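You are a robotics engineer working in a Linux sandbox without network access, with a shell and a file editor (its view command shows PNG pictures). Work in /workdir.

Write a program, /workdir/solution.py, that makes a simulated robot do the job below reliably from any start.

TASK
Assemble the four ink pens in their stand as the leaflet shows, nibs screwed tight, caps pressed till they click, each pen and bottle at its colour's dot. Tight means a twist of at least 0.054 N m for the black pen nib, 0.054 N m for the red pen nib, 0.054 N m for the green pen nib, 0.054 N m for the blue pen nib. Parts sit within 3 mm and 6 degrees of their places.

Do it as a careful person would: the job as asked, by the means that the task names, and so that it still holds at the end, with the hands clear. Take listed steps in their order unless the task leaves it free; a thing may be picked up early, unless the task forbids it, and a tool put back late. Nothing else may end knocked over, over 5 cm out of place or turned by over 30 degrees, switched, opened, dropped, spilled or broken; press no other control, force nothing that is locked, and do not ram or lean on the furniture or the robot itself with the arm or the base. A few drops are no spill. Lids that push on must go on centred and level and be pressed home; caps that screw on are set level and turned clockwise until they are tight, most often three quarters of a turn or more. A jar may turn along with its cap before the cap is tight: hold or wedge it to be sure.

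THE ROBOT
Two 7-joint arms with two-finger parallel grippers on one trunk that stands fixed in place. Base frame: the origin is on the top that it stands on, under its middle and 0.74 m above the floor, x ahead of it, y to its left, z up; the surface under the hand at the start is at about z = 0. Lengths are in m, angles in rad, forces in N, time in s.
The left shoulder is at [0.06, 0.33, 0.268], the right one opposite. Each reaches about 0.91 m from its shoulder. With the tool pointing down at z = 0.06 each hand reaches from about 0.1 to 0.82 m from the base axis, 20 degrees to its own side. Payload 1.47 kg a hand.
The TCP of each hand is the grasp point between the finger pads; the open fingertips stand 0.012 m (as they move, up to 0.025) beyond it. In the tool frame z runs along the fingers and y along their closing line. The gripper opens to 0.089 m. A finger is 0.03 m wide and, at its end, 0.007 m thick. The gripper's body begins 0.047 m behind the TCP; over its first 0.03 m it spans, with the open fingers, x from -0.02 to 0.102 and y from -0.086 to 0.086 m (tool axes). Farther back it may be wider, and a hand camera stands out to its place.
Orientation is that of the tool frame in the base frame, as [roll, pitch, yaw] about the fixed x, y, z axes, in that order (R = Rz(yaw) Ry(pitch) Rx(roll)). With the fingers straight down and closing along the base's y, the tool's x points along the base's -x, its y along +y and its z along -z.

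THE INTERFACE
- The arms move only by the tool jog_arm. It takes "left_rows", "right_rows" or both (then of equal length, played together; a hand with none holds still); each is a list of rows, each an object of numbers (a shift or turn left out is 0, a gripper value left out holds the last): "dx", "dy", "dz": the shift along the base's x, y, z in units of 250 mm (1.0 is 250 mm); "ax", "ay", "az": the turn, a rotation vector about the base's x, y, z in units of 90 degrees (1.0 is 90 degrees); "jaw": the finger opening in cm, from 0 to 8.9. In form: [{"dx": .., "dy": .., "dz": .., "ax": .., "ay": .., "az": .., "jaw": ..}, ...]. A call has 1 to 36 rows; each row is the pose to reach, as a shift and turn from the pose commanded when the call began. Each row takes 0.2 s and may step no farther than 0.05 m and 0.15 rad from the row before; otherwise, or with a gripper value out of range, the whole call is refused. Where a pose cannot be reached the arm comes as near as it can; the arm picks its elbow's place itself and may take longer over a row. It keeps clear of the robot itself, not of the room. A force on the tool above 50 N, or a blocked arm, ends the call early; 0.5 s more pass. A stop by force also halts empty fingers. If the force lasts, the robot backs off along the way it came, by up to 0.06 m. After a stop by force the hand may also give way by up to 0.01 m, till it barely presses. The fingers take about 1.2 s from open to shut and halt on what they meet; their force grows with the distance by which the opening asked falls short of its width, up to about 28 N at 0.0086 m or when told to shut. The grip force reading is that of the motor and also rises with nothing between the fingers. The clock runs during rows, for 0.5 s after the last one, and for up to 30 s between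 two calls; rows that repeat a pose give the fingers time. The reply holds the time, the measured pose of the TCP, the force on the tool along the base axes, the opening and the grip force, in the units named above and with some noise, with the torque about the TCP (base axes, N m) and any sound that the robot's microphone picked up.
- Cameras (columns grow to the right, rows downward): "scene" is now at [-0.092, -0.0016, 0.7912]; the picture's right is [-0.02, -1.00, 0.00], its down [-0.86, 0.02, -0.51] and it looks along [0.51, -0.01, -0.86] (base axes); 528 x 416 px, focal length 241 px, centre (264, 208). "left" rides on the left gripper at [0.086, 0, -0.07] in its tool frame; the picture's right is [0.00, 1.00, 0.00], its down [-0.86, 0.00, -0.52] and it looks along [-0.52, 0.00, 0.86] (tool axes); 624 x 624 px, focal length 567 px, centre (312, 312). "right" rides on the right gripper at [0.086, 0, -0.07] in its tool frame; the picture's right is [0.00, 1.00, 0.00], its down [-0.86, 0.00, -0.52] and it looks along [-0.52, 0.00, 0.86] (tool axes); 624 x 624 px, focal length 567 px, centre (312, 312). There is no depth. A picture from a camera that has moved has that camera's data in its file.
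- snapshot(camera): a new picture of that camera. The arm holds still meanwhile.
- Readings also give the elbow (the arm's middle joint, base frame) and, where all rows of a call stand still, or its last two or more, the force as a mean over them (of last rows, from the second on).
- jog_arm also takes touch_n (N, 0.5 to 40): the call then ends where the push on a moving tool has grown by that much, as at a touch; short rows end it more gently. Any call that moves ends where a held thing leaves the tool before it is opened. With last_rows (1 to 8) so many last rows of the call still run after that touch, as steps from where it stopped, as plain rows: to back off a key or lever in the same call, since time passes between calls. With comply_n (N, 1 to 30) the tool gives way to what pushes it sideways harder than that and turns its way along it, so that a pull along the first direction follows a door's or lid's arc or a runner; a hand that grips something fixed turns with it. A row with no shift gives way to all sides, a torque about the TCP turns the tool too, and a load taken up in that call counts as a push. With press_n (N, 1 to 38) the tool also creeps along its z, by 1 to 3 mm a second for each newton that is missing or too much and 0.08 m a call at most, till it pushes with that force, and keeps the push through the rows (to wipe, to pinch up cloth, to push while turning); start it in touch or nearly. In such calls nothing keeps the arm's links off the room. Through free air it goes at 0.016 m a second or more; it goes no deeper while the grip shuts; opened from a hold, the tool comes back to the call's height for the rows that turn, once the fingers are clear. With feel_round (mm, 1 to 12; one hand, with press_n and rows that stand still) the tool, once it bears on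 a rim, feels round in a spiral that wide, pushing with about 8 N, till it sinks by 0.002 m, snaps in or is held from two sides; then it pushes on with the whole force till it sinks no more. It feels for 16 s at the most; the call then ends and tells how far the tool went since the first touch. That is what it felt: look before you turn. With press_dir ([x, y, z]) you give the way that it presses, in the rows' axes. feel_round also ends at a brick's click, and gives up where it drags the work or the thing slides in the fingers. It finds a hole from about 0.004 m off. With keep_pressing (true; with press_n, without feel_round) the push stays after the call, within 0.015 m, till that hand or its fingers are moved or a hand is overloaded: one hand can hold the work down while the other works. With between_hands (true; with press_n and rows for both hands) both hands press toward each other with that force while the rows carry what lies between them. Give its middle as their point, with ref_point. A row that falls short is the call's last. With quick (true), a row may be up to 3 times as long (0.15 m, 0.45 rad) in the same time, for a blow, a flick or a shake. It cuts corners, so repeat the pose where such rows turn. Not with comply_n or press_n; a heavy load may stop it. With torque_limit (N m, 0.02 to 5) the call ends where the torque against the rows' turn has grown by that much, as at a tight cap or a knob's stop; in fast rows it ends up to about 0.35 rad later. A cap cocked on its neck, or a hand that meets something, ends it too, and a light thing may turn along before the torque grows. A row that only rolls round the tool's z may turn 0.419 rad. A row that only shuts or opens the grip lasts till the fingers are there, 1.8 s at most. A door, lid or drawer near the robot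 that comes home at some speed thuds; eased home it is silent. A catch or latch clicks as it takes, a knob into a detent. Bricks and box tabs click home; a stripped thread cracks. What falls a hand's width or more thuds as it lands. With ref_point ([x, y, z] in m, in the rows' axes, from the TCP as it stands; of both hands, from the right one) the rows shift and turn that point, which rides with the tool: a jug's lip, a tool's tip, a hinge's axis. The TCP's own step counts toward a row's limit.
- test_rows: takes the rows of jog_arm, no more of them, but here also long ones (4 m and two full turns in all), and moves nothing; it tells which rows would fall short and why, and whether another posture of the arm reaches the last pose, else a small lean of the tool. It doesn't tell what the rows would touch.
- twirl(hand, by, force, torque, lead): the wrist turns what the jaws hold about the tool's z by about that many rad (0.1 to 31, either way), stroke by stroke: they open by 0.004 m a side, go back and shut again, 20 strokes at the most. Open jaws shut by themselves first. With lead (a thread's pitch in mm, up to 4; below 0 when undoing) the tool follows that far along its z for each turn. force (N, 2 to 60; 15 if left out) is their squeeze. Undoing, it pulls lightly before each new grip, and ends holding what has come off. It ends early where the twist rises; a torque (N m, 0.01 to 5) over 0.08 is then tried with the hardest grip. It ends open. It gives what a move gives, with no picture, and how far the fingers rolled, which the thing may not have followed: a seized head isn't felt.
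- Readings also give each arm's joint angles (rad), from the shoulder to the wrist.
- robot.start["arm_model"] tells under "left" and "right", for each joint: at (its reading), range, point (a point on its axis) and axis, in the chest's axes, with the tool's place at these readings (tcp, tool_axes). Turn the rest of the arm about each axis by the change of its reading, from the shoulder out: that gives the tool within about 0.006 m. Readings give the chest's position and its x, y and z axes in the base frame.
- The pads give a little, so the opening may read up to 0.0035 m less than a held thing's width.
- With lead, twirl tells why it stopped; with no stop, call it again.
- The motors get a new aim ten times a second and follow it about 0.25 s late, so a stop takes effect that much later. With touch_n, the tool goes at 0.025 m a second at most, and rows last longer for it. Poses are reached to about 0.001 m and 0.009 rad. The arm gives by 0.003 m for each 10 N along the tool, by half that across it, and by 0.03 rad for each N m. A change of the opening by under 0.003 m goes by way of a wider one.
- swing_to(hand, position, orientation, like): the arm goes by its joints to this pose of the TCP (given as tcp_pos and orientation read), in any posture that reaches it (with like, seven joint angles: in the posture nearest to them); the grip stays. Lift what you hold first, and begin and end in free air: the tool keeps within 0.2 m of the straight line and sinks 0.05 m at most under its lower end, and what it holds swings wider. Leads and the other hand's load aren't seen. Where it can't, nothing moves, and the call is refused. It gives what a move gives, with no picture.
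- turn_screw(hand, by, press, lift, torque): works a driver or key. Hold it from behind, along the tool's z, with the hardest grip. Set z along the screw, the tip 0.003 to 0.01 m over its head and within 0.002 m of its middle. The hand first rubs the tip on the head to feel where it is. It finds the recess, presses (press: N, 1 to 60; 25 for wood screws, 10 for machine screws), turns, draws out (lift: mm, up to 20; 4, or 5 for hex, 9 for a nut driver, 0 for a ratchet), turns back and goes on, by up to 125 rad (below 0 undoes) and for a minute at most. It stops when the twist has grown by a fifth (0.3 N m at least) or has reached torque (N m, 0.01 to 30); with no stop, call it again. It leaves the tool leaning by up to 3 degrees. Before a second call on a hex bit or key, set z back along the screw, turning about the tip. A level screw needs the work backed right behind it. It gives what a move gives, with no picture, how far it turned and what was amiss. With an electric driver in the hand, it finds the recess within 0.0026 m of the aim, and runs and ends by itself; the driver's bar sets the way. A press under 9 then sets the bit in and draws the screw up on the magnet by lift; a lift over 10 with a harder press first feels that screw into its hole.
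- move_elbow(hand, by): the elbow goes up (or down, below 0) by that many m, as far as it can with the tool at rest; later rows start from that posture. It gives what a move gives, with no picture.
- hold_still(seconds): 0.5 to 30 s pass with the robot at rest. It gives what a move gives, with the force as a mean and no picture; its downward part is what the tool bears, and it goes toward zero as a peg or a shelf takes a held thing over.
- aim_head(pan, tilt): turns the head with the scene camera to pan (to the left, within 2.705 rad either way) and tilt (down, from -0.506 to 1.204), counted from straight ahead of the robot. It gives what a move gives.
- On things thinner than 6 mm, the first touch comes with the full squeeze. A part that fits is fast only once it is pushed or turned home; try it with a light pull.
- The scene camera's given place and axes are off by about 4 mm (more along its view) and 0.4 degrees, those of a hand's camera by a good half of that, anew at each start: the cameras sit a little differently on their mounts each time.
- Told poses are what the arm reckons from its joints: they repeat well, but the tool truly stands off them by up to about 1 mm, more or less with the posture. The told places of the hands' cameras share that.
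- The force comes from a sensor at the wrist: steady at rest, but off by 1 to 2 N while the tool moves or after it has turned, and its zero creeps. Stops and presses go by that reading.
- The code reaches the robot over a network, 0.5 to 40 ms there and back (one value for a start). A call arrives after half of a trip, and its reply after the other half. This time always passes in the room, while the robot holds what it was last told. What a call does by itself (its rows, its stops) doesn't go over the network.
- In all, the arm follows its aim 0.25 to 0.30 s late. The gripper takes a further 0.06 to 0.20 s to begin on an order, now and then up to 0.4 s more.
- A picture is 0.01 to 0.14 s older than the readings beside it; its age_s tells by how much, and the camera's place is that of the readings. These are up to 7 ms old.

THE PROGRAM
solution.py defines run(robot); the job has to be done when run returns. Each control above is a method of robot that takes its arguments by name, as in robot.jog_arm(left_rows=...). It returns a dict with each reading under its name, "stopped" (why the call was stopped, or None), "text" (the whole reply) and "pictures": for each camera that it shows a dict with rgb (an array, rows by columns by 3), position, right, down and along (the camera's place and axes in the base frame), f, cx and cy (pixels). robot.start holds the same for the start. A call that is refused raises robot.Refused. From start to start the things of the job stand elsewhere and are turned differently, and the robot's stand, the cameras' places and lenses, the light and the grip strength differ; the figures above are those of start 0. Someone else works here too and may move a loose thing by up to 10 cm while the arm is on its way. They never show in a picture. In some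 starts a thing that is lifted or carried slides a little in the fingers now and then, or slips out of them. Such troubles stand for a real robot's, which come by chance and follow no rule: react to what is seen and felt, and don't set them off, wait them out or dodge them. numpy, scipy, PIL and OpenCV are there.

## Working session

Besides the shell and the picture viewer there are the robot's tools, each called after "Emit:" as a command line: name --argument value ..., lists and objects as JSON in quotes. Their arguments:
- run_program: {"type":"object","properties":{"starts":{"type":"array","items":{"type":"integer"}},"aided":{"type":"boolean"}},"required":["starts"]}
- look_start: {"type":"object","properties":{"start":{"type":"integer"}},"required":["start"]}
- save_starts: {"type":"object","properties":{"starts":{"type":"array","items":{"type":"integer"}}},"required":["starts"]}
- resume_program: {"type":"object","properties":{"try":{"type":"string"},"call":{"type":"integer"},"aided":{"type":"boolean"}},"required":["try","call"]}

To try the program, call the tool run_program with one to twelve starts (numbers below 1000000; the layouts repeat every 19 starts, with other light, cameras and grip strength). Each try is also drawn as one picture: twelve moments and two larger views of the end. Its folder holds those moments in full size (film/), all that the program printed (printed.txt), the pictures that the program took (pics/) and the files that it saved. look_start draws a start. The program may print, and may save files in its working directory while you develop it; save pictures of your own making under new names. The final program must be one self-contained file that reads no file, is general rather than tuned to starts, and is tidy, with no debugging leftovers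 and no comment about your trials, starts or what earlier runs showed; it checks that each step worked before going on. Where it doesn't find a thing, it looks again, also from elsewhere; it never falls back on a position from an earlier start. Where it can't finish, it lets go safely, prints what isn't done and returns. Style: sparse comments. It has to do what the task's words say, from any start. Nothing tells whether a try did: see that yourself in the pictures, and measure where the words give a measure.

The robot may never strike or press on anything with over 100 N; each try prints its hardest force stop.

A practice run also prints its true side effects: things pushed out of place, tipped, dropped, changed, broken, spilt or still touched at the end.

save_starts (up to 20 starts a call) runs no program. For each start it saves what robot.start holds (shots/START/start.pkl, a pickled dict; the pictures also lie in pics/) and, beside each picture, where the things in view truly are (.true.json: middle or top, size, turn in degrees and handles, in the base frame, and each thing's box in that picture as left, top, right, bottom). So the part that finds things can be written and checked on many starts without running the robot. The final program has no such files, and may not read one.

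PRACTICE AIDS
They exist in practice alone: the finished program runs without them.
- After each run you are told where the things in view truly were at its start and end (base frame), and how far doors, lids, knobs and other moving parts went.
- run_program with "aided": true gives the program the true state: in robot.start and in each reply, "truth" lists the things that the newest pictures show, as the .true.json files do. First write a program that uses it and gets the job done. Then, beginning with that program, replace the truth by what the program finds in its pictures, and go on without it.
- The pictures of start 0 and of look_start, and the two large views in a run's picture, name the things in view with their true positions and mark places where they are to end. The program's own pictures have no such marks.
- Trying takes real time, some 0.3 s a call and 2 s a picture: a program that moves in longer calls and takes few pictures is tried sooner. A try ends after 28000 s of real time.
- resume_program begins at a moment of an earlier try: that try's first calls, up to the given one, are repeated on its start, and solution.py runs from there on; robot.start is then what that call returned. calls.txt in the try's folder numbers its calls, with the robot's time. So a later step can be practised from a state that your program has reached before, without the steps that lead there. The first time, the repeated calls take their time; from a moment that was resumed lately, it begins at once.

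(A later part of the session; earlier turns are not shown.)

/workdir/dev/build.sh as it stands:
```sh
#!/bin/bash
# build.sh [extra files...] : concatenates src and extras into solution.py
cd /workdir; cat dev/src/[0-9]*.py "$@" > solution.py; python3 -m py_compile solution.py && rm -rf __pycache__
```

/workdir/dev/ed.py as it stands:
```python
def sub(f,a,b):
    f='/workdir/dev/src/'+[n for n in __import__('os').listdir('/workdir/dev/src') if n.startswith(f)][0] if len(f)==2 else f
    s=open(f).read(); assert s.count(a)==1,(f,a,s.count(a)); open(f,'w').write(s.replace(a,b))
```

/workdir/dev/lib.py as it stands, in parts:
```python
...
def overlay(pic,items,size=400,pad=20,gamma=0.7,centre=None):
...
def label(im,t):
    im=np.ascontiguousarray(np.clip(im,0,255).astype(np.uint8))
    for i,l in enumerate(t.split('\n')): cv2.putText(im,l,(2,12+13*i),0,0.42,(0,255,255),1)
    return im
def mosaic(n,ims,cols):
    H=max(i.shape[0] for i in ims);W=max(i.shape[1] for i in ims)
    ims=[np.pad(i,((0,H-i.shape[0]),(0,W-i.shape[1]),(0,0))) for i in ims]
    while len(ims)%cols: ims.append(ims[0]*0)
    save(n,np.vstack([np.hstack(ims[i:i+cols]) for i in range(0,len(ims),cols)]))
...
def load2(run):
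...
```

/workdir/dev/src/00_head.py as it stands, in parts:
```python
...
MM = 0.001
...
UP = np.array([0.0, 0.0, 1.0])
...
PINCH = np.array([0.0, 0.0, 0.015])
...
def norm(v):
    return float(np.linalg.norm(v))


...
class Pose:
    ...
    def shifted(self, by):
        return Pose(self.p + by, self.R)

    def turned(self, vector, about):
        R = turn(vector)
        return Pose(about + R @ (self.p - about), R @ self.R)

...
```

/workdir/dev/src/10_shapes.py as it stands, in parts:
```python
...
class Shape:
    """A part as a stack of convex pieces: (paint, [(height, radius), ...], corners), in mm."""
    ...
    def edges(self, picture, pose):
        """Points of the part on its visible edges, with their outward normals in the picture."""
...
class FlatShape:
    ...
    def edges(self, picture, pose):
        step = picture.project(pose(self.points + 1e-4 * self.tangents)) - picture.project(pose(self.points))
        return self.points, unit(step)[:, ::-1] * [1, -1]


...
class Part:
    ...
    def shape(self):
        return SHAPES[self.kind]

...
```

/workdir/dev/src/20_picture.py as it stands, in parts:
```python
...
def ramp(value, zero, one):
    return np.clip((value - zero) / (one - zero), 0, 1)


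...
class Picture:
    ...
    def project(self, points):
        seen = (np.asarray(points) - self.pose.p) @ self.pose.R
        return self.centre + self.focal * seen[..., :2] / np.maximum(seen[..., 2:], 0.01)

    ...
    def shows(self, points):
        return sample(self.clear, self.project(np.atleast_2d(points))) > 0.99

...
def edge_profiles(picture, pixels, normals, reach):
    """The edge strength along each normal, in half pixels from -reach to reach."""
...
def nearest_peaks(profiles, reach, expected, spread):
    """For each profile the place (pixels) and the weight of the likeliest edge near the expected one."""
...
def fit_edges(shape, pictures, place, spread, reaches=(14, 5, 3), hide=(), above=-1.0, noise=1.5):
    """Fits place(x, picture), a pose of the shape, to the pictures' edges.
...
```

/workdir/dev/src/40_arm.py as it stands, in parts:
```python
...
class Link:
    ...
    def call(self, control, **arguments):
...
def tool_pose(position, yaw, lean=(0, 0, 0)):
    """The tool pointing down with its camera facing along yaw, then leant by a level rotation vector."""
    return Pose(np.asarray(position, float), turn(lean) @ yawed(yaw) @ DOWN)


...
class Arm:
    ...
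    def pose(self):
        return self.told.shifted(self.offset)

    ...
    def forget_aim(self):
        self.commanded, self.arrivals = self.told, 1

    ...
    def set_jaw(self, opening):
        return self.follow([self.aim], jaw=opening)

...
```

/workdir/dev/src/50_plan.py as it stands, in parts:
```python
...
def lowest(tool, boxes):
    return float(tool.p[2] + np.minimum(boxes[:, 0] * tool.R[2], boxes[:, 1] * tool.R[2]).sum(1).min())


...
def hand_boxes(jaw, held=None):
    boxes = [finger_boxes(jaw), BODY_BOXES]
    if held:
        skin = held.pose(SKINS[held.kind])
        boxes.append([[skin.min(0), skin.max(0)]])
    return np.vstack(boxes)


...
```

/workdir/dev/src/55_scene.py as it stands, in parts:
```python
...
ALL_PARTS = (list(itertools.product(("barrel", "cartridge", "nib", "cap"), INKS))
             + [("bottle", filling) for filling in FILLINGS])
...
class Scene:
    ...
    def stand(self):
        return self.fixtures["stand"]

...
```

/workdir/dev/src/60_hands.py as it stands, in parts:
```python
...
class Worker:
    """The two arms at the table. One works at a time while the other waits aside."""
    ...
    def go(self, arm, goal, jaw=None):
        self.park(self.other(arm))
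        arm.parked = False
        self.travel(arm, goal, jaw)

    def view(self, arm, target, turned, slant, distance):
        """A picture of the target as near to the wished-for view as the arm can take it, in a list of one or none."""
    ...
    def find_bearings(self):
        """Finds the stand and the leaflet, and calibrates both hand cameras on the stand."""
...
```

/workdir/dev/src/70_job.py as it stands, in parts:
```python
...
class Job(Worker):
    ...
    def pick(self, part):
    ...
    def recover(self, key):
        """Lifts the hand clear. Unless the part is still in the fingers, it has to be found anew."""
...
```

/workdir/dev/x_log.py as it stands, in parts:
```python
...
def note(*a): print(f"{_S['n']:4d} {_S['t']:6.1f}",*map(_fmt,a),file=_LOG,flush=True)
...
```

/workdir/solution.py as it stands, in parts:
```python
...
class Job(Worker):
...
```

```bash
cd /workdir/dev && cat > v5.py <<'EOF'
from lib import *
D,E,get=load2('011_start1');ims=[]
for n in (178,192,110):
    p=get(n);h=p.held
    place=lambda x,_=None: p.T@h.pose.turned([0,x[3],0],PINCH).shifted(x[:3])
    x,s=fit_edges(h.shape,[p],place,[MM,0.6*MM,0.3*MM,0.012],(8,4,3))
    ims.append(label(overlay(p,[(h.shape,place(x))],560,20,0.7,1),str(n)))
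mosaic('v5',ims,3)
EOF
python3 v5.py
```

```text
(no output)
```

View /workdir/pics/v5.png

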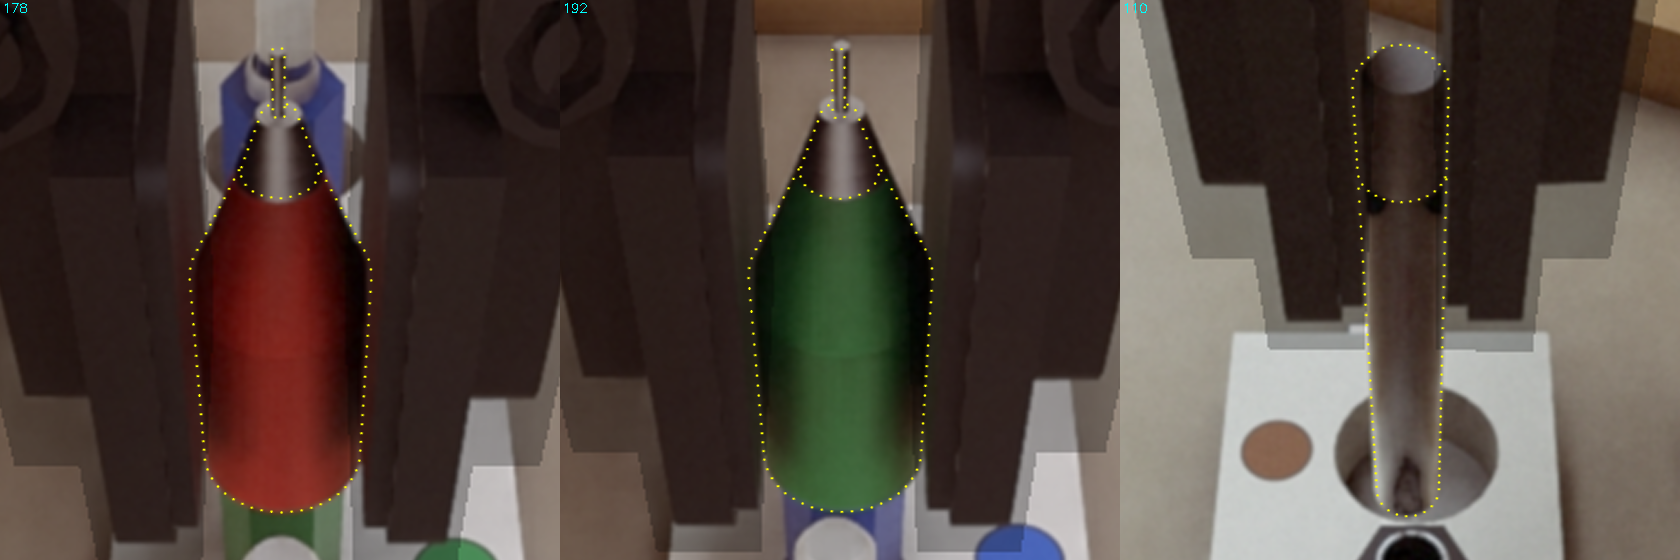

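```bash
cd /workdir/dev && cat > t12.py <<'EOF'
from lib import *
D,E,get=load2('011_start1')
def resid(shape,p,pose):
    pts,nm=shape.edges(p,pose); sh=p.shows(pose(pts)); pts,nm=pts[sh],nm[sh]
    f,w=nearest_peaks(edge_profiles(p,p.project(pose(pts)),nm,4),4,np.zeros(len(pts)),2.0)
    return np.mean(ramp(w,0,0.4)*np.exp(-0.5*(f/0.8)**2))
def study(ns,make,v,steps):
    P=[get(n) for n in ns]
    def score(v,show=False):
        s=make(v);t=0
        for p in P:
            h=p.held; place=lambda x,_=None: p.T@h.pose.turned([0,x[3],0],PINCH).shifted(x[:3]+p.x0)
            x,su=fit_edges(s,[p],place,[MM,0.6*MM,0.3*MM,0.012],(8,4,3) if show else (4,3)); t+=resid(s,p,place(x))
            if show:
                y,lo=fit_edges(s,[p],place,[3*MM,0.6*MM,4*MM,0.08],(24,10,4,3)); print(p.n,(x[:3]+p.x0)*1000,x[3]*1000//1,'%.2f'%su,(y[:3]+p.x0)*1000,y[3]*1000//1,'%.2f'%lo); p.x0=p.x0+x[:3]*[1,1,0]
        return t/len(P)
    for p in P: p.x0=np.zeros(3)
    v=np.array(v,float);b=score(v,True);print(b)
    for it in range(5):
        for i in range(len(v)):
            for d in (1,-1):
                u=v.copy();u[i]+=d*steps[i]*(1 if it<3 else .5);c=score(u)
                if c>b: b,v=c,u;break
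    print(v,score(v,True))
study((163,178,192,206),lambda v:Shape(15,("ink",[(0,v[0]),(v[1],v[0]),(v[2],v[3])],32),("metal",[(v[2],v[3]),(v[4],v[5])],16),("metal",[(v[4]+.01,v[5])],16),("metal",[(v[4]+.02,v[7]),(v[6],v[7])],8)),[7.5,22,32,3.5,37,1.5,42,.6],[.1,.4,.3,.1,.3,.1,.3,.1])
study((110,123,136,149),lambda v:Shape(8.5,("ink",[(0,v[0]),(v[1],v[2]),(v[3],v[2])],24),("white",[(v[3],v[2]),(v[4],v[2]),(76,v[5])],24),("white",[(76.01,v[5])],24)),[2.6,3,4.25,64,74.5,3.2],[.2,.5,.1,.3,.4,.1])
EOF
python3 t12.py
```

```text
163 [-1.83 -0.5  -0.18] 2.0 0.88 [-1.4  -0.5  -0.65] -4.0 0.92
178 [-1.41 -0.27 -0.12] 1.0 0.90 [-1.55 -0.27  0.03] 3.0 0.90
192 [-0.31 -0.38 -0.1 ] 7.0 0.95 [-0.09 -0.38 -0.34] 6.0 0.94
206 [ 0.2  -0.32  0.11] -1.0 1.00 [-0.1  -0.32  0.46] 16.0 0.99
0.7768489433798472
163 [-1.87 -0.49 -0.11] 8.0 0.92 [-1.62 -0.5  -0.36] 6.0 0.92
178 [-1.44 -0.28 -0.03] 5.0 0.97 [-1.69 -0.27  0.24] 11.0 0.95
192 [-0.25 -0.39 -0.12] 10.0 0.93 [-0.08 -0.39 -0.27] 11.0 0.93
206 [ 0.25 -0.32  0.13] 1.0 0.99 [-0.19 -0.31  0.62] 33.0 0.97
[ 7.4  21.6  32.    3.5  37.    1.65 41.4   0.5 ] 0.864317830522594
110 [-1.19 -0.03 -0.12] 2.0 0.82 [ 0.54  0.01 -2.04] -8.0 0.89
123 [-0.21 -0.2  -0.06] 2.0 0.83 [ 0.89 -0.17 -1.08] 19.0 0.85
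136 [-0.72 -0.37 -0.15] 5.0 0.83 [ 0.5  -0.41 -1.26] 20.0 0.88
149 [-1.11 -0.06 -0.13] 4.0 0.85 [-2.15 -0.45  0.53] -12.0 0.92
0.6173476027606508
110 [-1.43  0.1  -0.05] 5.0 0.93 [-0.92  0.1  -0.67] 4.0 0.87
123 [-0.27 -0.16 -0.03] 4.0 0.85 [-0.21 -0.16 -0.13] 6.0 0.86
136 [-0.89 -0.38 -0.06] 6.0 0.90 [-1.   -0.4   0.16] 32.0 0.89
149 [-1.3  -0.08 -0.04] 6.0 0.88 [-1.68 -0.07  0.28] 11.0 0.87
[ 2.7   3.75  4.4  64.   74.1   3.3 ] 0.7536099371359808
```

```bash
cd /workdir/dev && python3 - <<'EOF'
from ed import sub
sub('10','''    "cartridge": Shape(8.5, ("ink", [(0, 2.6), (3, 4.25), (64, 4.25)], 24),
                       ("white", [(64, 4.25), (74.5, 4.25), (76, 3.2)], 24)),
    "nib": Shape(15, ("ink", [(0, 7.5), (22, 7.5), (32, 3.0)], 32), ("metal", [(32, 3.0), (37, 1.3)], 16),
                 ("metal", [(37, 0.5), (42, 0.5)], 6)),''','''    "cartridge": Shape(8.5, ("ink", [(0, 2.7), (3.7, 4.35), (64, 4.35)], 24),
                       ("white", [(64, 4.35), (74.2, 4.35), (76, 3.3)], 24), ("white", [(76.01, 3.3)], 24)),
    "nib": Shape(15, ("ink", [(0, 7.45), (21.8, 7.45), (32, 3.5)], 32), ("metal", [(32, 3.5), (37, 1.6)], 16),
                 ("metal", [(37.01, 1.6)], 16), ("tip", [(37.02, 0.5), (41.7, 0.5)], 8)),''')
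sub('70','norm(arm.held.pose.p[:2]) < 2 * MM','norm(arm.held.pose.p[:2]) < MM')
EOF
./build.sh dev/x_log.py
```

```text
(no output)
```

Emit:
run_program --starts '[0,10,1,14]' --aided true

```text
start 0: the program crashed; ended at 2255 s after 1145 calls; force stops 0; side effects: none; picture: runs/012_start0/film.png
truly, at the start (base frame, m): black pen barrel middle [0.33, 0.325, 0.048], turned -106.0 degrees; black ink cartridge middle [0.266, 0.29, 0.044], turned -106.0 degrees; red pen barrel middle [0.38, 0.31, 0.048], turned -106.0 degrees; red ink cartridge middle [0.216, 0.305, 0.044], turned -106.0 degrees; green pen barrel middle [0.231, 0.354, 0.048], turned -106.0 degrees; green ink cartridge middle [0.366, 0.26, 0.044], turned -106.0 degrees; blue pen barrel middle [0.281, 0.34, 0.048], turned -106.0 degrees; blue ink cartridge middle [0.316, 0.275, 0.044], turned -106.0 degrees; sepia ink bottle middle [0.355, -0.149, 0.032], turned 148.0 degrees; pen cleaner bottle middle [0.398, 0.048, 0.032], turned 14.0 degrees; black pen nib middle [0.505, -0.3, 0.033], turned -33.0 degrees; black pen cap middle [0.291, -0.314, 0.01], turned 82.0 degrees; red pen nib middle [0.449, -0.266, 0.033], turned -98.0 degrees; red pen cap middle [0.414, -0.35, 0.024], turned 29.0 degrees; green pen nib middle [0.364, -0.288, 0.033], turned -177.0 degrees; green pen cap middle [0.344, -0.398, 0.024], turned -158.0 degrees
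truly, at the end (base frame, m): black pen barrel middle [0.306, 0.098, 0.048], turned -93.0 degrees; red pen barrel middle [0.306, 0.046, 0.048], turned -93.0 degrees; green pen barrel middle [0.306, -0.006, 0.048], turned 148.0 degrees; blue pen barrel middle [0.306, -0.058, 0.048], turned -152.0 degrees; sepia ink bottle middle [0.297, 0.145, 0.045], turned -20.0 degrees; pen cleaner bottle middle [0.306, -0.116, 0.038], turned -164.0 degrees; black pen cap middle [0.306, 0.098, 0.11], turned 157.0 degrees; red pen cap middle [0.306, 0.046, 0.11], turned -148.0 degrees; green pen cap middle [0.306, -0.006, 0.11], turned -64.0 degrees; blue pen cap middle [0.306, -0.058, 0.11], turned -94.0 degrees; barrel holder middle [0.298, 0.308, 0.013], turned -107.0 degrees; nib holder middle [0.42, -0.288, 0.011], turned -98.0 degrees
red barrel: the left arm did not arrive (stopped in row 13 (left hand): the held thing left the tool; the commanded pose is now the measured one)
green barrel: the right arm has no clear way
green barrel: the right arm has no clear way
green barrel: the right arm has no clear way
green barrel: the right arm has no clear way
blue barrel: the right arm has no clear way
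green barrel: the right arm has no clear way
green barrel: the right arm has no clear way
green barrel: the right arm has no clear way
black nib: it did not screw tight
red nib: it did not screw tight
blue nib: it did not screw tight
sepia bottle: it does not go in
sepia bottle: the right arm did not arrive (None)
sepia bottle: it is nowhere in sight
sepia bottle: it is no longer where it was
sepia bottle: it is nowhere in sight
sepia bottle: it is nowhere in sight
sepia bottle: it is nowhere in sight
sepia bottle: it is nowhere in sight
sepia bottle: it is nowhere in sight
sepia bottle: it is nowhere in sight
sepia bottle: it is nowhere in sight
sepia bottle: there is no room to grasp it
Not done: sepia bottle
Traceback (most recent call last):
  File "solution.py", line 1826, in run
    note('END done',len(job.done),'real',time.time()-t0,'cpu',time.process_time())
                        ^^^^^^^^
AttributeError: 'Job' object has no attribute 'done'

start 10: the program crashed; ended at 146 s after 83 calls; force stops 0; side effects: ip green barrel is still touched; picture: runs/012_start10/film.png
truly, at the start (base frame, m): black pen barrel middle [0.323, 0.275, 0.048], turned -87.0 degrees; red pen barrel middle [0.375, 0.278, 0.048], turned -87.0 degrees; green pen barrel middle [0.219, 0.27, 0.048], turned -87.0 degrees; blue pen barrel middle [0.271, 0.272, 0.048], turned -87.0 degrees; sepia ink bottle middle [0.385, -0.301, 0.032], turned 2.0 degrees; pen cleaner bottle middle [0.403, 0.054, 0.032], turned -119.0 degrees; black pen nib middle [0.349, -0.308, 0.007], turned 150.0 degrees; red pen cap middle [0.288, -0.48, 0.01], turned 3.0 degrees; green pen cap middle [0.326, -0.51, 0.024], turned -32.0 degrees; blue pen cap middle [0.358, -0.438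, 0.036], turned 13.0 degrees; leaflet middle [0.605, -0.162, 0.133], turned -85.0 degrees; barrel holder middle [0.299, 0.248, 0.013], turned -87.0 degrees; nib holder middle [0.311, -0.404, 0.011], turned -86.0 degrees
truly, at the end (base frame, m): black pen barrel middle [0.306, -0.002, 0.048], turned -149.0 degrees; black ink cartridge middle [0.274, 0.221, 0.044], turned -87.0 degrees; red pen barrel middle [0.306, -0.054, 0.048], turned 150.0 degrees; red ink cartridge middle [0.222, 0.218, 0.044], turned -87.0 degrees; green pen barrel middle [0.219, 0.269, 0.193], turned -87.0 degrees; blue pen barrel middle [0.271, 0.272, 0.048], turned -87.0 degrees; pen cleaner bottle middle [0.403, 0.054, 0.032], turned -119.0 degrees; barrel holder middle [0.299, 0.248, 0.013], turned -87.0 degrees
green barrel: the right arm has no clear way
green barrel: the right arm has no clear way
green barrel: the right arm has no clear way
green barrel: the right arm has no clear way
green barrel: the right arm has no clear way
green barrel: the right arm has no clear way
the green barrel cannot be put down
Not done: green barrel, blue barrel, black cartridge, red cartridge, green cartridge, blue cartridge, black nib, red nib, green nib, blue nib, black cap, red cap, green cap, blue cap, sepia bottle, white bottle
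Traceback (most recent call last):
  File "solution.py", line 1826, in run
    note('END done',len(job.done),'real',time.time()-t0,'cpu',time.process_time())
                        ^^^^^^^^
AttributeError: 'Job' object has no attribute 'done'

start 1: the program crashed; ended at 409 s after 234 calls; force stops 0; side effects: none; picture: runs/012_start1/film.png
truly, at the start (base frame, m): black pen barrel middle [0.422, 0.254, 0.048], turned -116.0 degrees; red pen barrel middle [0.469, 0.231, 0.048], turned -116.0 degrees; green pen barrel middle [0.328, 0.298, 0.048], turned -116.0 degrees; green ink cartridge middle [0.446, 0.184, 0.044], turned -116.0 degrees; blue pen barrel middle [0.375, 0.276, 0.048], turned -116.0 degrees; blue ink cartridge middle [0.399, 0.207, 0.044], turned -116.0 degrees; sepia ink bottle middle [0.391, -0.218, 0.032], turned -11.0 degrees; pen cleaner bottle middle [0.389, 0.068, 0.032], turned 173.0 degrees; black pen nib middle [0.379, -0.325, 0.021], turned 133.0 degrees; red pen nib middle [0.34, -0.349, 0.033], turned -147.0 degrees; red pen cap middle [0.261, -0.489, 0.024], turned 43.0 degrees; green pen cap middle [0.351, -0.421, 0.036], turned -90.0 degrees; blue pen cap middle [0.42, -0.461, 0.024], turned -7.0 degrees; leaflet middle [0.581, -0.204, 0.133], turned -81.0 degrees; nib holder middle [0.325, -0.395, 0.011], turned -90.0 degrees; barrel holder middle [0.387, 0.241, 0.013], turned -116.0 degrees
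truly, at the end (base frame, m): black pen barrel middle [0.306, -0.002, 0.048], turned 150.0 degrees; black ink cartridge middle [0.37, 0.008, 0.004], turned -8.0 degrees; red pen barrel middle [0.306, -0.054, 0.048], turned 150.0 degrees; red ink cartridge middle [0.306, -0.054, 0.066], turned -178.0 degrees; green pen barrel middle [0.306, -0.106, 0.048], turned -149.0 degrees; green ink cartridge middle [0.306, -0.106, 0.066], turned 176.0 degrees; blue pen barrel middle [0.306, -0.158, 0.048], turned 150.0 degrees; blue ink cartridge middle [0.306, -0.158, 0.066], turned 178.0 degrees; sepia ink bottle middle [0.391, -0.218, 0.032], turned -11.0 degrees; pen cleaner bottle middle [0.389, 0.068, 0.032], turned 173.0 degrees; black pen cap middle [0.184, -0.457, 0.024], turned 81.0 degrees; red pen cap middle [0.261, -0.489, 0.024], turned 43.0 degrees; green pen cap middle [0.351, -0.421, 0.036], turned -90.0 degrees; blue pen cap middle [0.42, -0.461, 0.024], turned -7.0 degrees; barrel holder middle [0.387, 0.241, 0.013], turned -116.0 degrees; nib holder middle [0.325, -0.395, 0.011], turned -90.0 degrees
black cartridge: it is not in its seat
black cartridge: there is no room to grasp it
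black cartridge: there is no room to grasp it
black cartridge: there is no room to grasp it
black cartridge: there is no room to grasp it
black cartridge: there is no room to grasp it
black cartridge: there is no room to grasp it
black cartridge: there is no room to grasp it
black cartridge: there is no room to grasp it
black cartridge: there is no room to grasp it
black cartridge: there is no room to grasp it
black cartridge: there is no room to grasp it
Not done: black cartridge, black nib, red nib, green nib, blue nib, black cap, red cap, green cap, blue cap, sepia bottle, white bottle
Traceback (most recent call last):
  File "solution.py", line 1826, in run
    note('END done',len(job.done),'real',time.time()-t0,'cpu',time.process_time())
                        ^^^^^^^^
AttributeError: 'Job' object has no attribute 'done'

start 14: the program crashed; ended at 737 s after 322 calls; force stops 0; side effects: none; picture: runs/012_start14/film.png
truly, at the start (base frame, m): black pen barrel middle [0.285, 0.209, 0.048], turned -57.0 degrees; black ink cartridge middle [0.269, 0.137, 0.044], turned -57.0 degrees; red pen barrel middle [0.329, 0.237, 0.048], turned -57.0 degrees; green pen barrel middle [0.197, 0.153, 0.048], turned -57.0 degrees; green ink cartridge middle [0.357, 0.193, 0.044], turned -57.0 degrees; blue pen barrel middle [0.241, 0.181, 0.048], turned -57.0 degrees; blue ink cartridge middle [0.313, 0.165, 0.044], turned -57.0 degrees; sepia ink bottle middle [0.375, -0.266, 0.032], turned -172.0 degrees; pen cleaner bottle middle [0.457, -0.124, 0.032], turned 90.0 degrees; black pen nib middle [0.403, -0.369, 0.033], turned -90.0 degrees; red pen nib middle [0.351, -0.369, 0.033], turned -90.0 degrees; green pen nib middle [0.275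, -0.314, 0.007], turned -12.0 degrees; green pen cap middle [0.348, -0.443, 0.036], turned 83.0 degrees; blue pen nib middle [0.239, -0.316, 0.021], turned 174.0 degrees; blue pen cap middle [0.45, -0.454, 0.024], turned 61.0 degrees; leaflet middle [0.624, -0.094, 0.133], turned -92.0 degrees
truly, at the end (base frame, m): black pen barrel middle [0.306, -0.002, 0.048], turned -152.0 degrees; red pen barrel middle [0.306, -0.054, 0.048], turned -93.0 degrees; green pen barrel middle [0.306, -0.106, 0.048], turned -150.0 degrees; green ink cartridge middle [0.306, -0.106, 0.066], turned 154.0 degrees; blue pen barrel middle [0.306, -0.158, 0.048], turned -152.0 degrees; sepia ink bottle middle [0.375, -0.266, 0.032], turned -172.0 degrees; pen cleaner bottle middle [0.457, -0.124, 0.032], turned 90.0 degrees; black pen nib middle [0.306, -0.002, 0.107], turned -66.0 degrees; red pen nib middle [0.306, -0.054, 0.107], turned 20.0 degrees; red pen cap middle [0.292, -0.499, 0.024], turned 45.0 degrees; green pen nib middle [0.298, -0.518, 0.008], turned 85.0 degrees; green pen cap middle [0.348, -0.443, 0.036], turned 83.0 degrees; blue pen nib middle [0.306, -0.158, 0.107], turned 172.0 degrees; blue pen cap middle [0.45, -0.454, 0.024], turned 61.0 degrees; nib holder middle [0.325, -0.395, 0.011], turned -90.0 degrees; barrel holder middle [0.277, 0.173, 0.013], turned -57.0 degrees
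green nib: the right arm did not arrive (stopped in row 7 (right hand): the held thing left the tool; the commanded pose is now the measured one)
green nib: there is no room to grasp it
green nib: there is no room to grasp it
green nib: there is no room to grasp it
blue nib: it did not screw tight
green nib: there is no room to grasp it
green nib: there is no room to grasp it
green nib: there is no room to grasp it
green nib: there is no room to grasp it
green nib: there is no room to grasp it
green nib: there is no room to grasp it
green nib: there is no room to grasp it
green nib: there is no room to grasp it
Not done: green nib, black cap, red cap, green cap, blue cap, sepia bottle, white bottle
Traceback (most recent call last):
  File "solution.py", line 1826, in run
    note('END done',len(job.done),'real',time.time()-t0,'cpu',time.process_time())
                        ^^^^^^^^
AttributeError: 'Job' object has no attribute 'done'
```

```bash
cd /workdir && sed -i "s/len(job.done)/job.scene and len(job.scene.seated)/" dev/x_log.py && cat > dev/lg.sh <<'EOF'
#!/bin/bash
# lg.sh run from to [pattern-to-drop]
awk -v a=$2 -v b=$3 '$1>=a && $1<=b' /workdir/runs/$1/log.txt | grep -Ev "${4:-elbow|ADVANCE|drift}" | sed -E 's/; the commanded pose is now the measured one//; s/the twist at the wrist rose to the torque asked for/TWIST/; s/ +/ /g; s/([0-9]\.[0-9][0-9])[0-9]+/\1/g' | cut -c1-${W:-140}
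EOF
chmod +x dev/lg.sh; dev/lg.sh 012_start0 50 175 'elbow|ADVANCE|drift|spotted|confirm|shut'; ls runs/012_start0/pics | head -5; ls runs/012_start0/pics | wc -l
```

```text
 58 99.5 true in hand [-0.46 -0.36 -0.35] tilt 0
 58 99.5 in hand [-0.6 -0.02 -0.09 1.31] 0.72 [-1.37 0.02 0.49 10.03] 0.76
 60 103.6 lowered 5.73 4.50 [-0.1 0.4 0.3]
 63 106.3 seated? black-barrel@[306.4 96.8 48. ] t0 [-0. -0. -0.04] [ 0.39 -0.21 1000. ] 0.73 0.90 1
 63 106.3 plans (0.10 left 2.87 0.00) 0.02
 70 117.4 ! jog_arm ['heard: thud'] stopped in row 13 (left hand): the held thing left the tool
 70 117.4 TROUBLE (barrel red) the left arm did not arrive (stopped in row 13 (left hand): the held thing left the tool)
 76 127.2 seated? red-barrel@[306.3 44.8 48. ] t0 [ 0.48 -1.26 0.14] [ 10.91 -28.08 999.55] 0.00 0.30 2
 82 135.6 plans (0.10 left 1.47 0.00) 0.02
 90 148.5 true in hand [-0.9 0.55 -0.58] tilt 0
 90 148.5 in hand [-0.14 0.4 -0.16 0.7 ] 0.84 [ 0.39 0.33 -0.66 -2.92] 0.89
 92 152.6 lowered 6.07 4.50 [-0.1 0.4 1. ]
 95 155.1 seated? red-barrel@[306.3 44.8 48. ] t0 [-0.32 -0.24 -0.04] [ 0.42 0.02 1000. ] 0.71 0.90 1
 95 155.1 plans (2.14 left 2.82 0.50) (1.39 right 2.82 0.00) 0.02
 96 159.3 TROUBLE (barrel green) the right arm has no clear way
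 103 168.1 plans (2.13 left 2.83 0.50) (1.40 right 2.83 0.00) 0.02
 104 171.5 TROUBLE (barrel green) the right arm has no clear way
 111 180.4 plans (2.42 left 2.83 0.50) (1.67 right -0.30 0.00) 0.02
 112 183.7 TROUBLE (barrel green) the right arm has no clear way
 119 192.8 plans (3.08 left 2.83 0.50) (1.74 right -1.35 0.00) 0.02
 120 196.2 TROUBLE (barrel green) the right arm has no clear way
 120 196.2 plans (1.50 left 2.86 0.25) (1.10 right 2.86 0.00) 0.02
 120 196.2 TROUBLE (barrel blue) the right arm has no clear way
 127 205.6 plans (1.49 left 2.87 0.25) 0.02
 135 219.6 true in hand [-0.4 -0.18 -0.36] tilt 0
 135 219.6 in hand [ 0.06 -0.02 0.06 0.16] 0.87 [-0.81 -0.02 0.77 11.44] 0.89
 137 223.6 lowered 5.98 4.50 [ 0.3 -0.2 0.4]
 140 226.3 seated? blue-barrel@[306.1 -59.2 48. ] t0 [ 0.14 -0.05 -0.21] [ 0.88 -0.99 1000. ] 0.87 0.93 1
 140 226.3 plans (2.35 left 2.84 0.50) (1.64 right -1.34 0.00) 0.02
 141 231.2 TROUBLE (barrel green) the right arm has no clear way
 148 240.1 plans (2.39 left 2.83 0.50) (1.53 right -2.40 0.00) 0.02
 155 256.9 TROUBLE (barrel green) the right arm has no clear way
 156 258.9 TROUBLE (barrel green) the right arm has no clear way
 159 264.8 true in hand [-1.65 -0.43 0.03] tilt 0
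 159 264.8 in hand [-0.65 -0.27 0.01 -7.71] 0.68 [-1.22 -0.32 0.59 -4.13] 0.67
 161 268.6 lowered 5.72 4.50 [-0.7 -0.4 1.8]
 164 271.3 seated? green-barrel@[306.2 -7.2 48. ] t0 [ 0.48 0.75 -0.34] [ 2.47 3.47 999.99] 0.79 0.95 1
 164 271.3 plans (1.57 left 2.85 0.25) (1.00 right 2.85 0.00) 0.01
 172 284.5 true in hand [ 2.08 0.04 -0.83] tilt 0
 172 284.5 in hand [ 0.75 0.22 -0.01 9.38] 0.90 [ 1.65 0.22 -0.88 12.83] 0.89
 174 290.5 lowered 32.48 32.57 [-0.1 -0.1 -0.2]
000_left.json
000_left.png
000_right.json
000_right.png
000_scene.json
880
```

```bash
cd /workdir && grep -E "twirl|press|heard|TROUBLE \(nib" runs/012_start0/log.txt runs/012_start14/log.txt -h | grep -v "! twirl \[\]" | grep -v "no room" | cut -c1-150; echo; dev/lg.sh 012_start1 100 135 'elbow|ADVANCE|drift|spotted'
```

```text
  70  117.4   ! jog_arm ['heard: thud'] stopped in row 13 (left hand): the held thing left the tool; the commanded pose is now the measured one
 230  447.0  twirl 28 19.024 None
 230  447.0 TROUBLE (nib black) it did not screw tight
 244  483.3  twirl 28 0.140 the twist at the wrist rose to the torque asked for
 259  568.2  twirl 28 18.850 None
 259  568.2 TROUBLE (nib red) it did not screw tight
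 272  602.7  twirl 28 0.175 the twist at the wrist rose to the torque asked for
 289  698.2  twirl 28 18.134 the twist at the wrist rose to the torque asked for
 304  787.8  twirl 28 17.977 None
 304  787.8 TROUBLE (nib blue) it did not screw tight
 316  824.3  twirl 28 1.204 the twist at the wrist rose to the torque asked for
 341  871.6   ! jog_arm ['heard: snap'] None
 341  871.6  press 12 1 [308.5   95.7  157.26]
 365  912.0   ! jog_arm ['heard: snap'] None
 365  912.0  press 12 1 [307.47  45.93 158.34]
 387  944.0   ! jog_arm ['heard: snap'] None
 387  944.0  press 12 1 [307.77  -5.37 158.44]
 401  973.1   ! jog_arm ['heard: snap'] None
 401  973.1  press 11 1 [307.17 -59.27 130.24]
 171  361.2  twirl 28 18.151 the twist at the wrist rose to the torque asked for
 195  463.2  twirl 28 18.431 the twist at the wrist rose to the torque asked for
 205  480.8   ! jog_arm ['heard: thud'] stopped in row 7 (right hand): the held thing left the tool; the commanded pose is now the measured one
 205  480.8 TROUBLE (nib green) the right arm did not arrive (stopped in row 7 (right hand): the held thing left the tool; the commanded pose is now t
 255  624.2  twirl 28 18.500 None
 255  624.2 TROUBLE (nib blue) it did not screw tight
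 268  659.2  twirl 28 0.367 the twist at the wrist rose to the torque asked for

 100 164.3 lowered 6.48 4.50 [-0.4 0.1 0.7]
 103 167.0 seated? blue-barrel@[ 307. -157.7 48. ] t0 [-0.3 -0.12 0.29] [ -3.08 0.22 1000. ] 0.86 0.98 1
 103 167.0 plans (0.00 left 2.70 0.00) 0.01
 105 170.5 confirm black-cartridge@[353.2 229.9 43.6] t0 [-0.09 -0.03 0.02] 0.44 0.92 0.91
 108 174.7 shut 8.80 [ 0.11 0.28 82.83] [ 0.3 -0.2 0.5]
 111 179.7 true in hand [-0.82 0.12 2.72] tilt 0
 111 179.7 in hand [ 1.18 -0.66 0.14 1.07] 0.88 [-0.73 -0.63 2.21 16.05] 0.92
 113 181.9 lowered 92.47 32.80 [-0.1 0.2 0.5]
 114 183.2 lowered 92.37 32.80 [0.4 0.2 1.2]
 115 193.8 ! jog_arm [] stopped in row 3 (left hand): it sank and bears again, or is held from two sides
 115 193.8 felt
 115 193.8 lowered 32.06 32.80 [0.4 0.6 0.6]
 118 196.2 seated? black-cartridge@[306.5 -1.7 66. ] t0 [ 0.4 -0.61 -1.36] [ 1.52 -2.49 1000. ] 0.11 0.59 1
 123 207.5 seated? black-cartridge@[306.5 -1.7 66. ] t0 [ 0.08 0.26 -1.96] [ 0.87 5.78 999.98] 0.16 0.49 2
 123 207.5 TROUBLE (cartridge black) it is not in its seat
 127 215.1 seated? black-cartridge@[306.5 -1.7 66. ] t0 [ 0.03 0.14 -2.02] [ 0.36 3.86 999.99] 0.15 0.49 2
 133 223.5 TROUBLE (cartridge black) there is no room to grasp it
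```

```bash
cd /workdir && dev/lg.sh 012_start0 318 440 'elbow|ADVANCE|drift|spotted|snap'; grep -h "in hand" runs/012_start14/log.txt runs/012_start1/log.txt | sed -E 's/ +/ /g' | cut -c1-120
```

```text
 319 827.1 seated? blue-nib@[306.1 -59.2 106.8] t0 [-0.06 0.47 -0.12] [ -0.7 2.03 1000. ] 0.60 0.92 1
 319 827.1 plans (1.41 left -0.13 0.17) 0.03
 323 839.4 confirm black-cap@[ 291.5 -315.4 9.9] t90 [-0.47 -0.1 -0.11] 0.41 1.00 0.91
 326 846.1 shut 19.20 [-33.74 -0.29 24.7 ] [0.4 0.2 0.1]
 330 855.3 true in hand [1.37 0.24 0.97] tilt 1
 330 855.3 in hand [ 2.41 -0.1 0.2 6.74] 0.85 [ 3.12 -0.12 -0.68 18.49] 0.85
 332 860.6 lowered 88.06 86.00 [0. 0.4 1.9]
 335 863.5 seated? black-cap@[306.4 96.8 111.5] t0 [-0.14 0.08 -1.19] [ 0.02 0.41 1000. ] 0.61 0.93 1
 337 866.9 seated? black-cap@[306.4 96.8 111.5] t0 [ 0.14 0.27 -0.62] [ -0.35 0.47 1000. ] 0.77 0.89 1
 341 871.6 press 12 1 [308.5 95.7 157.26]
 344 874.1 seated? black-cap@[306.4 96.8 110. ] t0 [-0.46 0.4 -0.28] [ -1.62 0.58 1000. ] 0.80 0.86 1
 344 874.1 plans (0.14 right 1.52 0.00) 0.03
 348 884.2 confirm red-cap@[ 414.7 -350.9 23.9] t0 [ 0.06 0.53 -0.08] 0.81 0.81 0.91
 351 890.2 shut 19.50 [ 0.22 0.16 44.15] [-0.2 0.1 -0.1]
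 354 898.1 true in hand [ 3.03 -0.17 0.4 ] tilt 0
 354 898.1 in hand [ 1.87 -0.26 0.29 -7.73] 0.85 [ 2.14 -0.27 0.15 -16.95] 0.85
 356 903.5 lowered 86.70 86.00 [ 0. -0.1 1.7]
 359 906.2 seated? red-cap@[306.3 44.8 111.5] t0 [-0.06 -0.22 -0.56] [ 0.26 -0.19 1000. ] 0.86 0.89 1
 361 907.0 seated? red-cap@[306.3 44.8 111.5] t0 [-0.06 -0.3 -0.66] [ -0.14 -0.14 1000. ] 0.86 0.87 1
 365 912.0 press 12 1 [307.47 45.93 158.34]
 368 914.5 seated? red-cap@[306.3 44.8 110. ] t0 [-0.32 -0.52 -0.45] [ -0.53 -1.68 1000. ] 0.86 0.90 1
 368 914.5 plans (0.42 right 3.07 0.00) 0.03
 370 919.1 confirm green-cap@[ 344.8 -399.3 23.9] t0 [-0.48 0.85 -0.05] 0.84 0.82 0.95
 373 925.2 shut 19.50 [ 0.09 0.31 44.66] [-0.3 -0.2 0.1]
 376 930.6 true in hand [ 2.67 -0.87 -0.73] tilt 0
 376 930.6 in hand [ 1.31 -0.4 0.22 -6.08] 0.87 [ 1.94 -0.4 -0.25 -19.46] 0.88
 378 935.6 lowered 87.26 86.00 [ 0.1 -0.4 1.6]
 381 938.2 seated? green-cap@[306.2 -7.2 111.5] t0 [-0.02 -0.39 -1.43] [ 0.29 0.42 1000. ] 0.79 0.89 1
 383 939.1 seated? green-cap@[306.2 -7.2 111.5] t0 [ 0.15 -0.29 -1.32] [ 0.57 -0. 1000. ] 0.79 0.88 1
 387 944.0 press 12 1 [307.77 -5.37 158.44]
 390 946.5 seated? green-cap@[306.2 -7.2 110. ] t0 [-0.19 -0.8 -1. ] [ 0.02 0.8 1000. ] 0.80 0.86 1
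 390 946.5 plans (0.14 right 1.56 0.00) 0.03
 392 952.7 confirm blue-cap@[ 462.9 -359.1 23.9] t0 [-0.06 0.37 0.03] 0.84 0.82 0.98
 395 958.9 shut 19.50 [-0.41 -0.04 44.54] [0.4 0. 0.1]
 398 967.0 true in hand [ 2.25 -0.04 -0.4 ] tilt 0
 398 967.0 in hand [ 0.85 -0.22 0.15 -4.71] 0.83 [ 2.29 -0.23 -0.98 -32.54] 0.84
 400 972.0 lowered 86.95 86.00 [-0.1 0. 1.7]
 401 973.1 press 11 1 [307.17 -59.27 130.24]
 404 976.7 seated? blue-cap@[306.1 -59.2 110. ] t0 [-0.04 -0.47 -0.73] [ 0.65 0.57 1000. ] 0.81 0.88 1
 404 976.7 plans (1.19 right 2.64 0.00) (1.15 right -0.50 0.00) (1.24 right 2.90 0.00) (1.30 right -0.23 0.00) (1.44 right 2.38 0.00) 0.04
 406 980.1 confirm sepia-bottle@[ 355.5 -150.9 32.2] t0 [0.39 0.01 0.14] 0.86 0.96 0.68
 409 985.8 shut 33.60 [ 0.18 0.03 49.89] [-0.3 -0.2 0.2]
 412 992.4 true in hand [ 1.13 -1.49 13.24] tilt 1
 412 992.4 in hand [ 0.82 -0.77 0.03 4.71] 0.38 [ -1.02 -0.88 -0.38 -80.5 ] 0.36
 414 995.6 lowered 19.21 4.50 [0.5 0.2 0. ]
 415 996.7 lowered 19.11 4.50 [0. 0.1 0.5]
 416 1013.9 felt
 416 1013.9 lowered 19.79 4.50 [ 3.7 10.5 5.6]
 416 1013.9 TROUBLE (bottle sepia) it does not go in
 418 1018.4 TROUBLE (bottle sepia) the right arm did not arrive (None)
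 425 1035.3 seated? sepia-bottle@[306.6 154.8 38. ] t0 [-0.61 -0.4 0.36] [-17.88 -5.22 999.83] -0.07 0.25 2
 55 101.8 true in hand [ 0.85 -0.47 -0.49] tilt 1
 55 101.8 in hand [ 0.37 -0.88 0.06 -13.54] 0.870 [ 0.47 -0.88 -0.04 -16.27] 0.868
 68 120.3 true in hand [ 0.29 -0.2 -0.2 ] tilt 1
 68 120.3 in hand [-0.58 -0.4 -0.08 2.71] 0.779 [-1.18 -0.4 0.6 7.7 ] 0.724
 81 141.4 true in hand [-0.27 0.3 -0.17] tilt 0
 81 141.4 in hand [-1.25 -0.65 -0.08 -1.85] 0.870 [-1.87 -0.64 0.51 5.17] 0.891
 94 163.1 true in hand [-0.01 0.13 0.5 ] tilt 0
 94 163.1 in hand [-0.75 -0.91 -0.08 -6.09] 0.859 [-0.67 -0.91 -0.16 -7.9 ] 0.861
 107 181.1 true in hand [ 1.19 -0.23 0.13] tilt 0
 107 181.1 in hand [ 0.71 -0.83 -0.01 10.2 ] 0.882 [ 0.86 -0.81 -0.15 14.11] 0.864
 120 202.2 true in hand [ 1.05 -0.03 0.48] tilt 0
 120 202.2 in hand [ 0.46 -0.64 0.02 6.51] 0.890 [ 0.03 -0.64 0.48 16.86] 0.920
 133 225.9 true in hand [-0.83 -0.28 -0.62] tilt 0
 133 225.9 in hand [-1.4 -0.91 -0.17 5.91] 0.830 [-0.95 -0.89 -0.64 3.76] 0.854
 146 249.8 true in hand [-0.81 -0.03 -0.09] tilt 1
 146 249.8 in hand [-0.66 -1.32 -0.06 2.47] 0.840 [-0.73 -1.34 -0.03 3.55] 0.831
 160 277.3 true in hand [ 0.87 -1.88 0.04] tilt 0
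 160 277.3 in hand [ 0.54 -1.7 0.08 1.7 ] 0.927 [-0.4 -1.68 1.11 17.06] 0.901
 182 379.4 true in hand [ 2.16 -2.67 -0.73] tilt 0
 182 379.4 in hand [ 1.51 -1.14 0.08 3.34] 0.446 [ 1.32 -1.54 1. 13.79] 0.904
 184 381.1 true in hand [ 0.54 -0.59 -0.98] tilt 1
 184 381.1 in hand [ 0.55 -0.15 0.05 1.32] 0.928 [ 0.25 -0.15 0.39 6.74] 0.930
 244 549.8 true in hand [ 0.15 -0.11 0.38] tilt 0
 244 549.8 in hand [ 0.43 -1.03 0.02 3.22] 0.872 [ 0.13 -1.04 0.34 9.15] 0.861
 57 96.6 true in hand [-0.55 -0.06 -0.12] tilt 1
 57 96.6 in hand [-1.22 -0.09 -0.1 -0.57] 0.756 [-0.34 -0.43 -1.03 -2.81] 0.830
 70 117.0 true in hand [-0.8 0.2 -0.19] tilt 0
 70 117.0 in hand [-1.52 0.33 -0.12 2.39] 0.743 [-0.94 -0.07 -0.87 1.95] 0.733
 83 137.3 true in hand [0.55 0.3 2.62] tilt 0
 83 137.3 in hand [ 1.82 -0.01 0.3 -12.51] 0.688 [ 0.48 -0.12 1.82 -2.58] 0.905
 85 139.4 true in hand [0.09 0.82 0.5 ] tilt 0
 85 139.4 in hand [-0.3 0.21 -0.11 4.05] 0.867 [-0.04 0.2 -0.33 2.77] 0.900
 98 160.3 true in hand [ 0.32 0.16 -0.73] tilt 0
 98 160.3 in hand [-0.91 -0.32 -0.31 4.47] 0.899 [-0.37 -0.35 -0.82 0.03] 0.921
 111 179.7 true in hand [-0.82 0.12 2.72] tilt 0
 111 179.7 in hand [ 1.18 -0.66 0.14 1.07] 0.881 [-0.73 -0.63 2.21 16.05] 0.922
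 154 266.8 true in hand [-0.03 0.54 -0.61] tilt 1
 154 266.8 in hand [-0.87 -0.1 -0.18 11.57] 0.961 [-0.06 -0.09 -1.03 7.14] 0.935
 167 287.2 true in hand [-0.18 0.83 -0.78] tilt 1
 167 287.2 in hand [-0.87 -0.03 -0.13 6.99] 0.851 [ 0.4 -0.04 -1.57 -20.82] 0.821
 180 308.1 true in hand [ 0.3 0.74 -0.05] tilt 1
 180 308.1 in hand [-0.5 -0. -0.08 3.96] 0.916 [-0.09 -0.09 -0.46 27.49] 0.904
```

View /workdir/runs/012_start0/film.png

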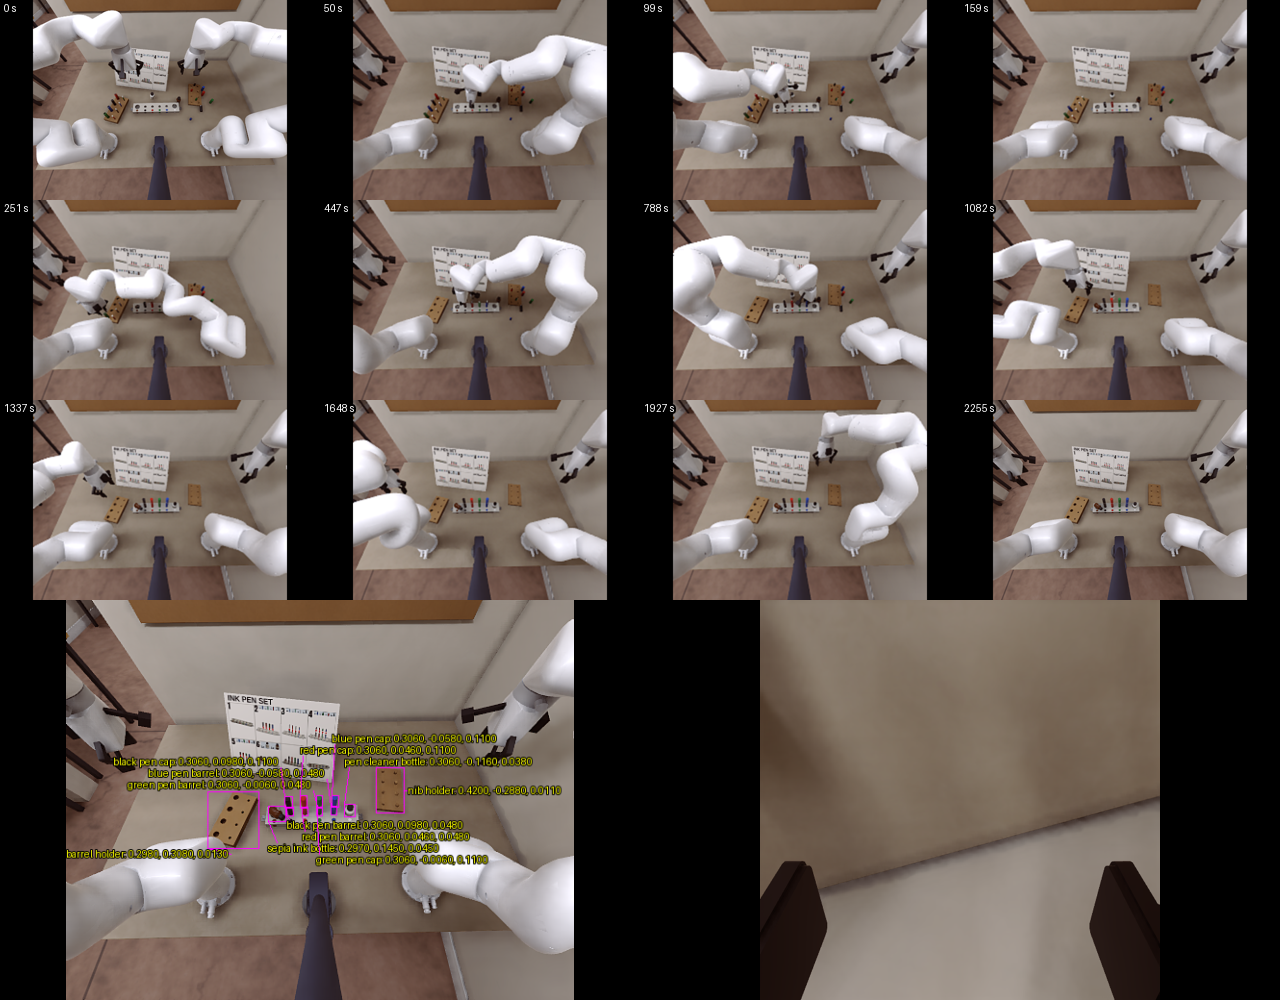

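```bash
cd /workdir
cat > dev/x_drop0.py <<'EOF'

def _work(self):
    self.find_bearings(); rng=np.random.default_rng(int(abs(self.scene.stand.p[1])*1e6)); out=[]
    keys=[k for k in ALL_PARTS[:16] if k in self.scene.parts and self.scene.parts[k].upright]
    for i,key in enumerate(keys):
        try:
            self.pick(self.scene.parts[key]); arm=[a for a in self.arms if a.held][0]
            h,v=[(0.035,0.02),(0.11,0.04),(0.11,0.02),(0.035,0.04)][i%4]
            at=np.array([rng.uniform(0.17,0.22),arm.sense*0.1,0]); tool=tool_pose(at,arm.sense*1.57)
            tool=tool.shifted(UP*(h-lowest(tool,hand_boxes(arm.opening,arm.held))))
            self.go(arm,tool); d=np.array([0,-arm.sense,0]); n=int(0.2/v); k=int(rng.uniform(0.05,0.15)/v)
            rows=arm.rows([tool.shifted(d*v*(j+1)) for j in range(n)])
            for j,r in enumerate(rows[arm.side+'_rows']): r['jaw']=0 if j<k else 4
            arm.held=None; self.link.call('jog_arm',**rows); arm.forget_aim()
            self.link.call('hold_still',seconds=2.5)
            self.view(arm,at+d*v*k,1.6,0.2,0.45)
            t=[t for n_,t in _S['truth'].items() if n_.split()[0]==key[1] and n_.split()[-1]==key[0]]
            note('DROP',key,h,v,(at+d*v*k)*1000,t and (np.array(t[0]['centre'])-at-d*v*k)*[1000,-1000*arm.sense,1000],t and t[0]['tilt'])
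        except Trouble as e:
            note('TROUBLE',key,e); self.recover(key)
            for a in self.arms:
                if a.held: a.held=None; a.set_jaw(0.05)
Job.work=_work
Worker.nearest_arms=lambda self,p:[self.arms[int(p[1]<self.scene.stand.p[1])]]
EOF
dev/build.sh dev/x_log.py dev/x_drop0.py
```

```text
(no output)
```

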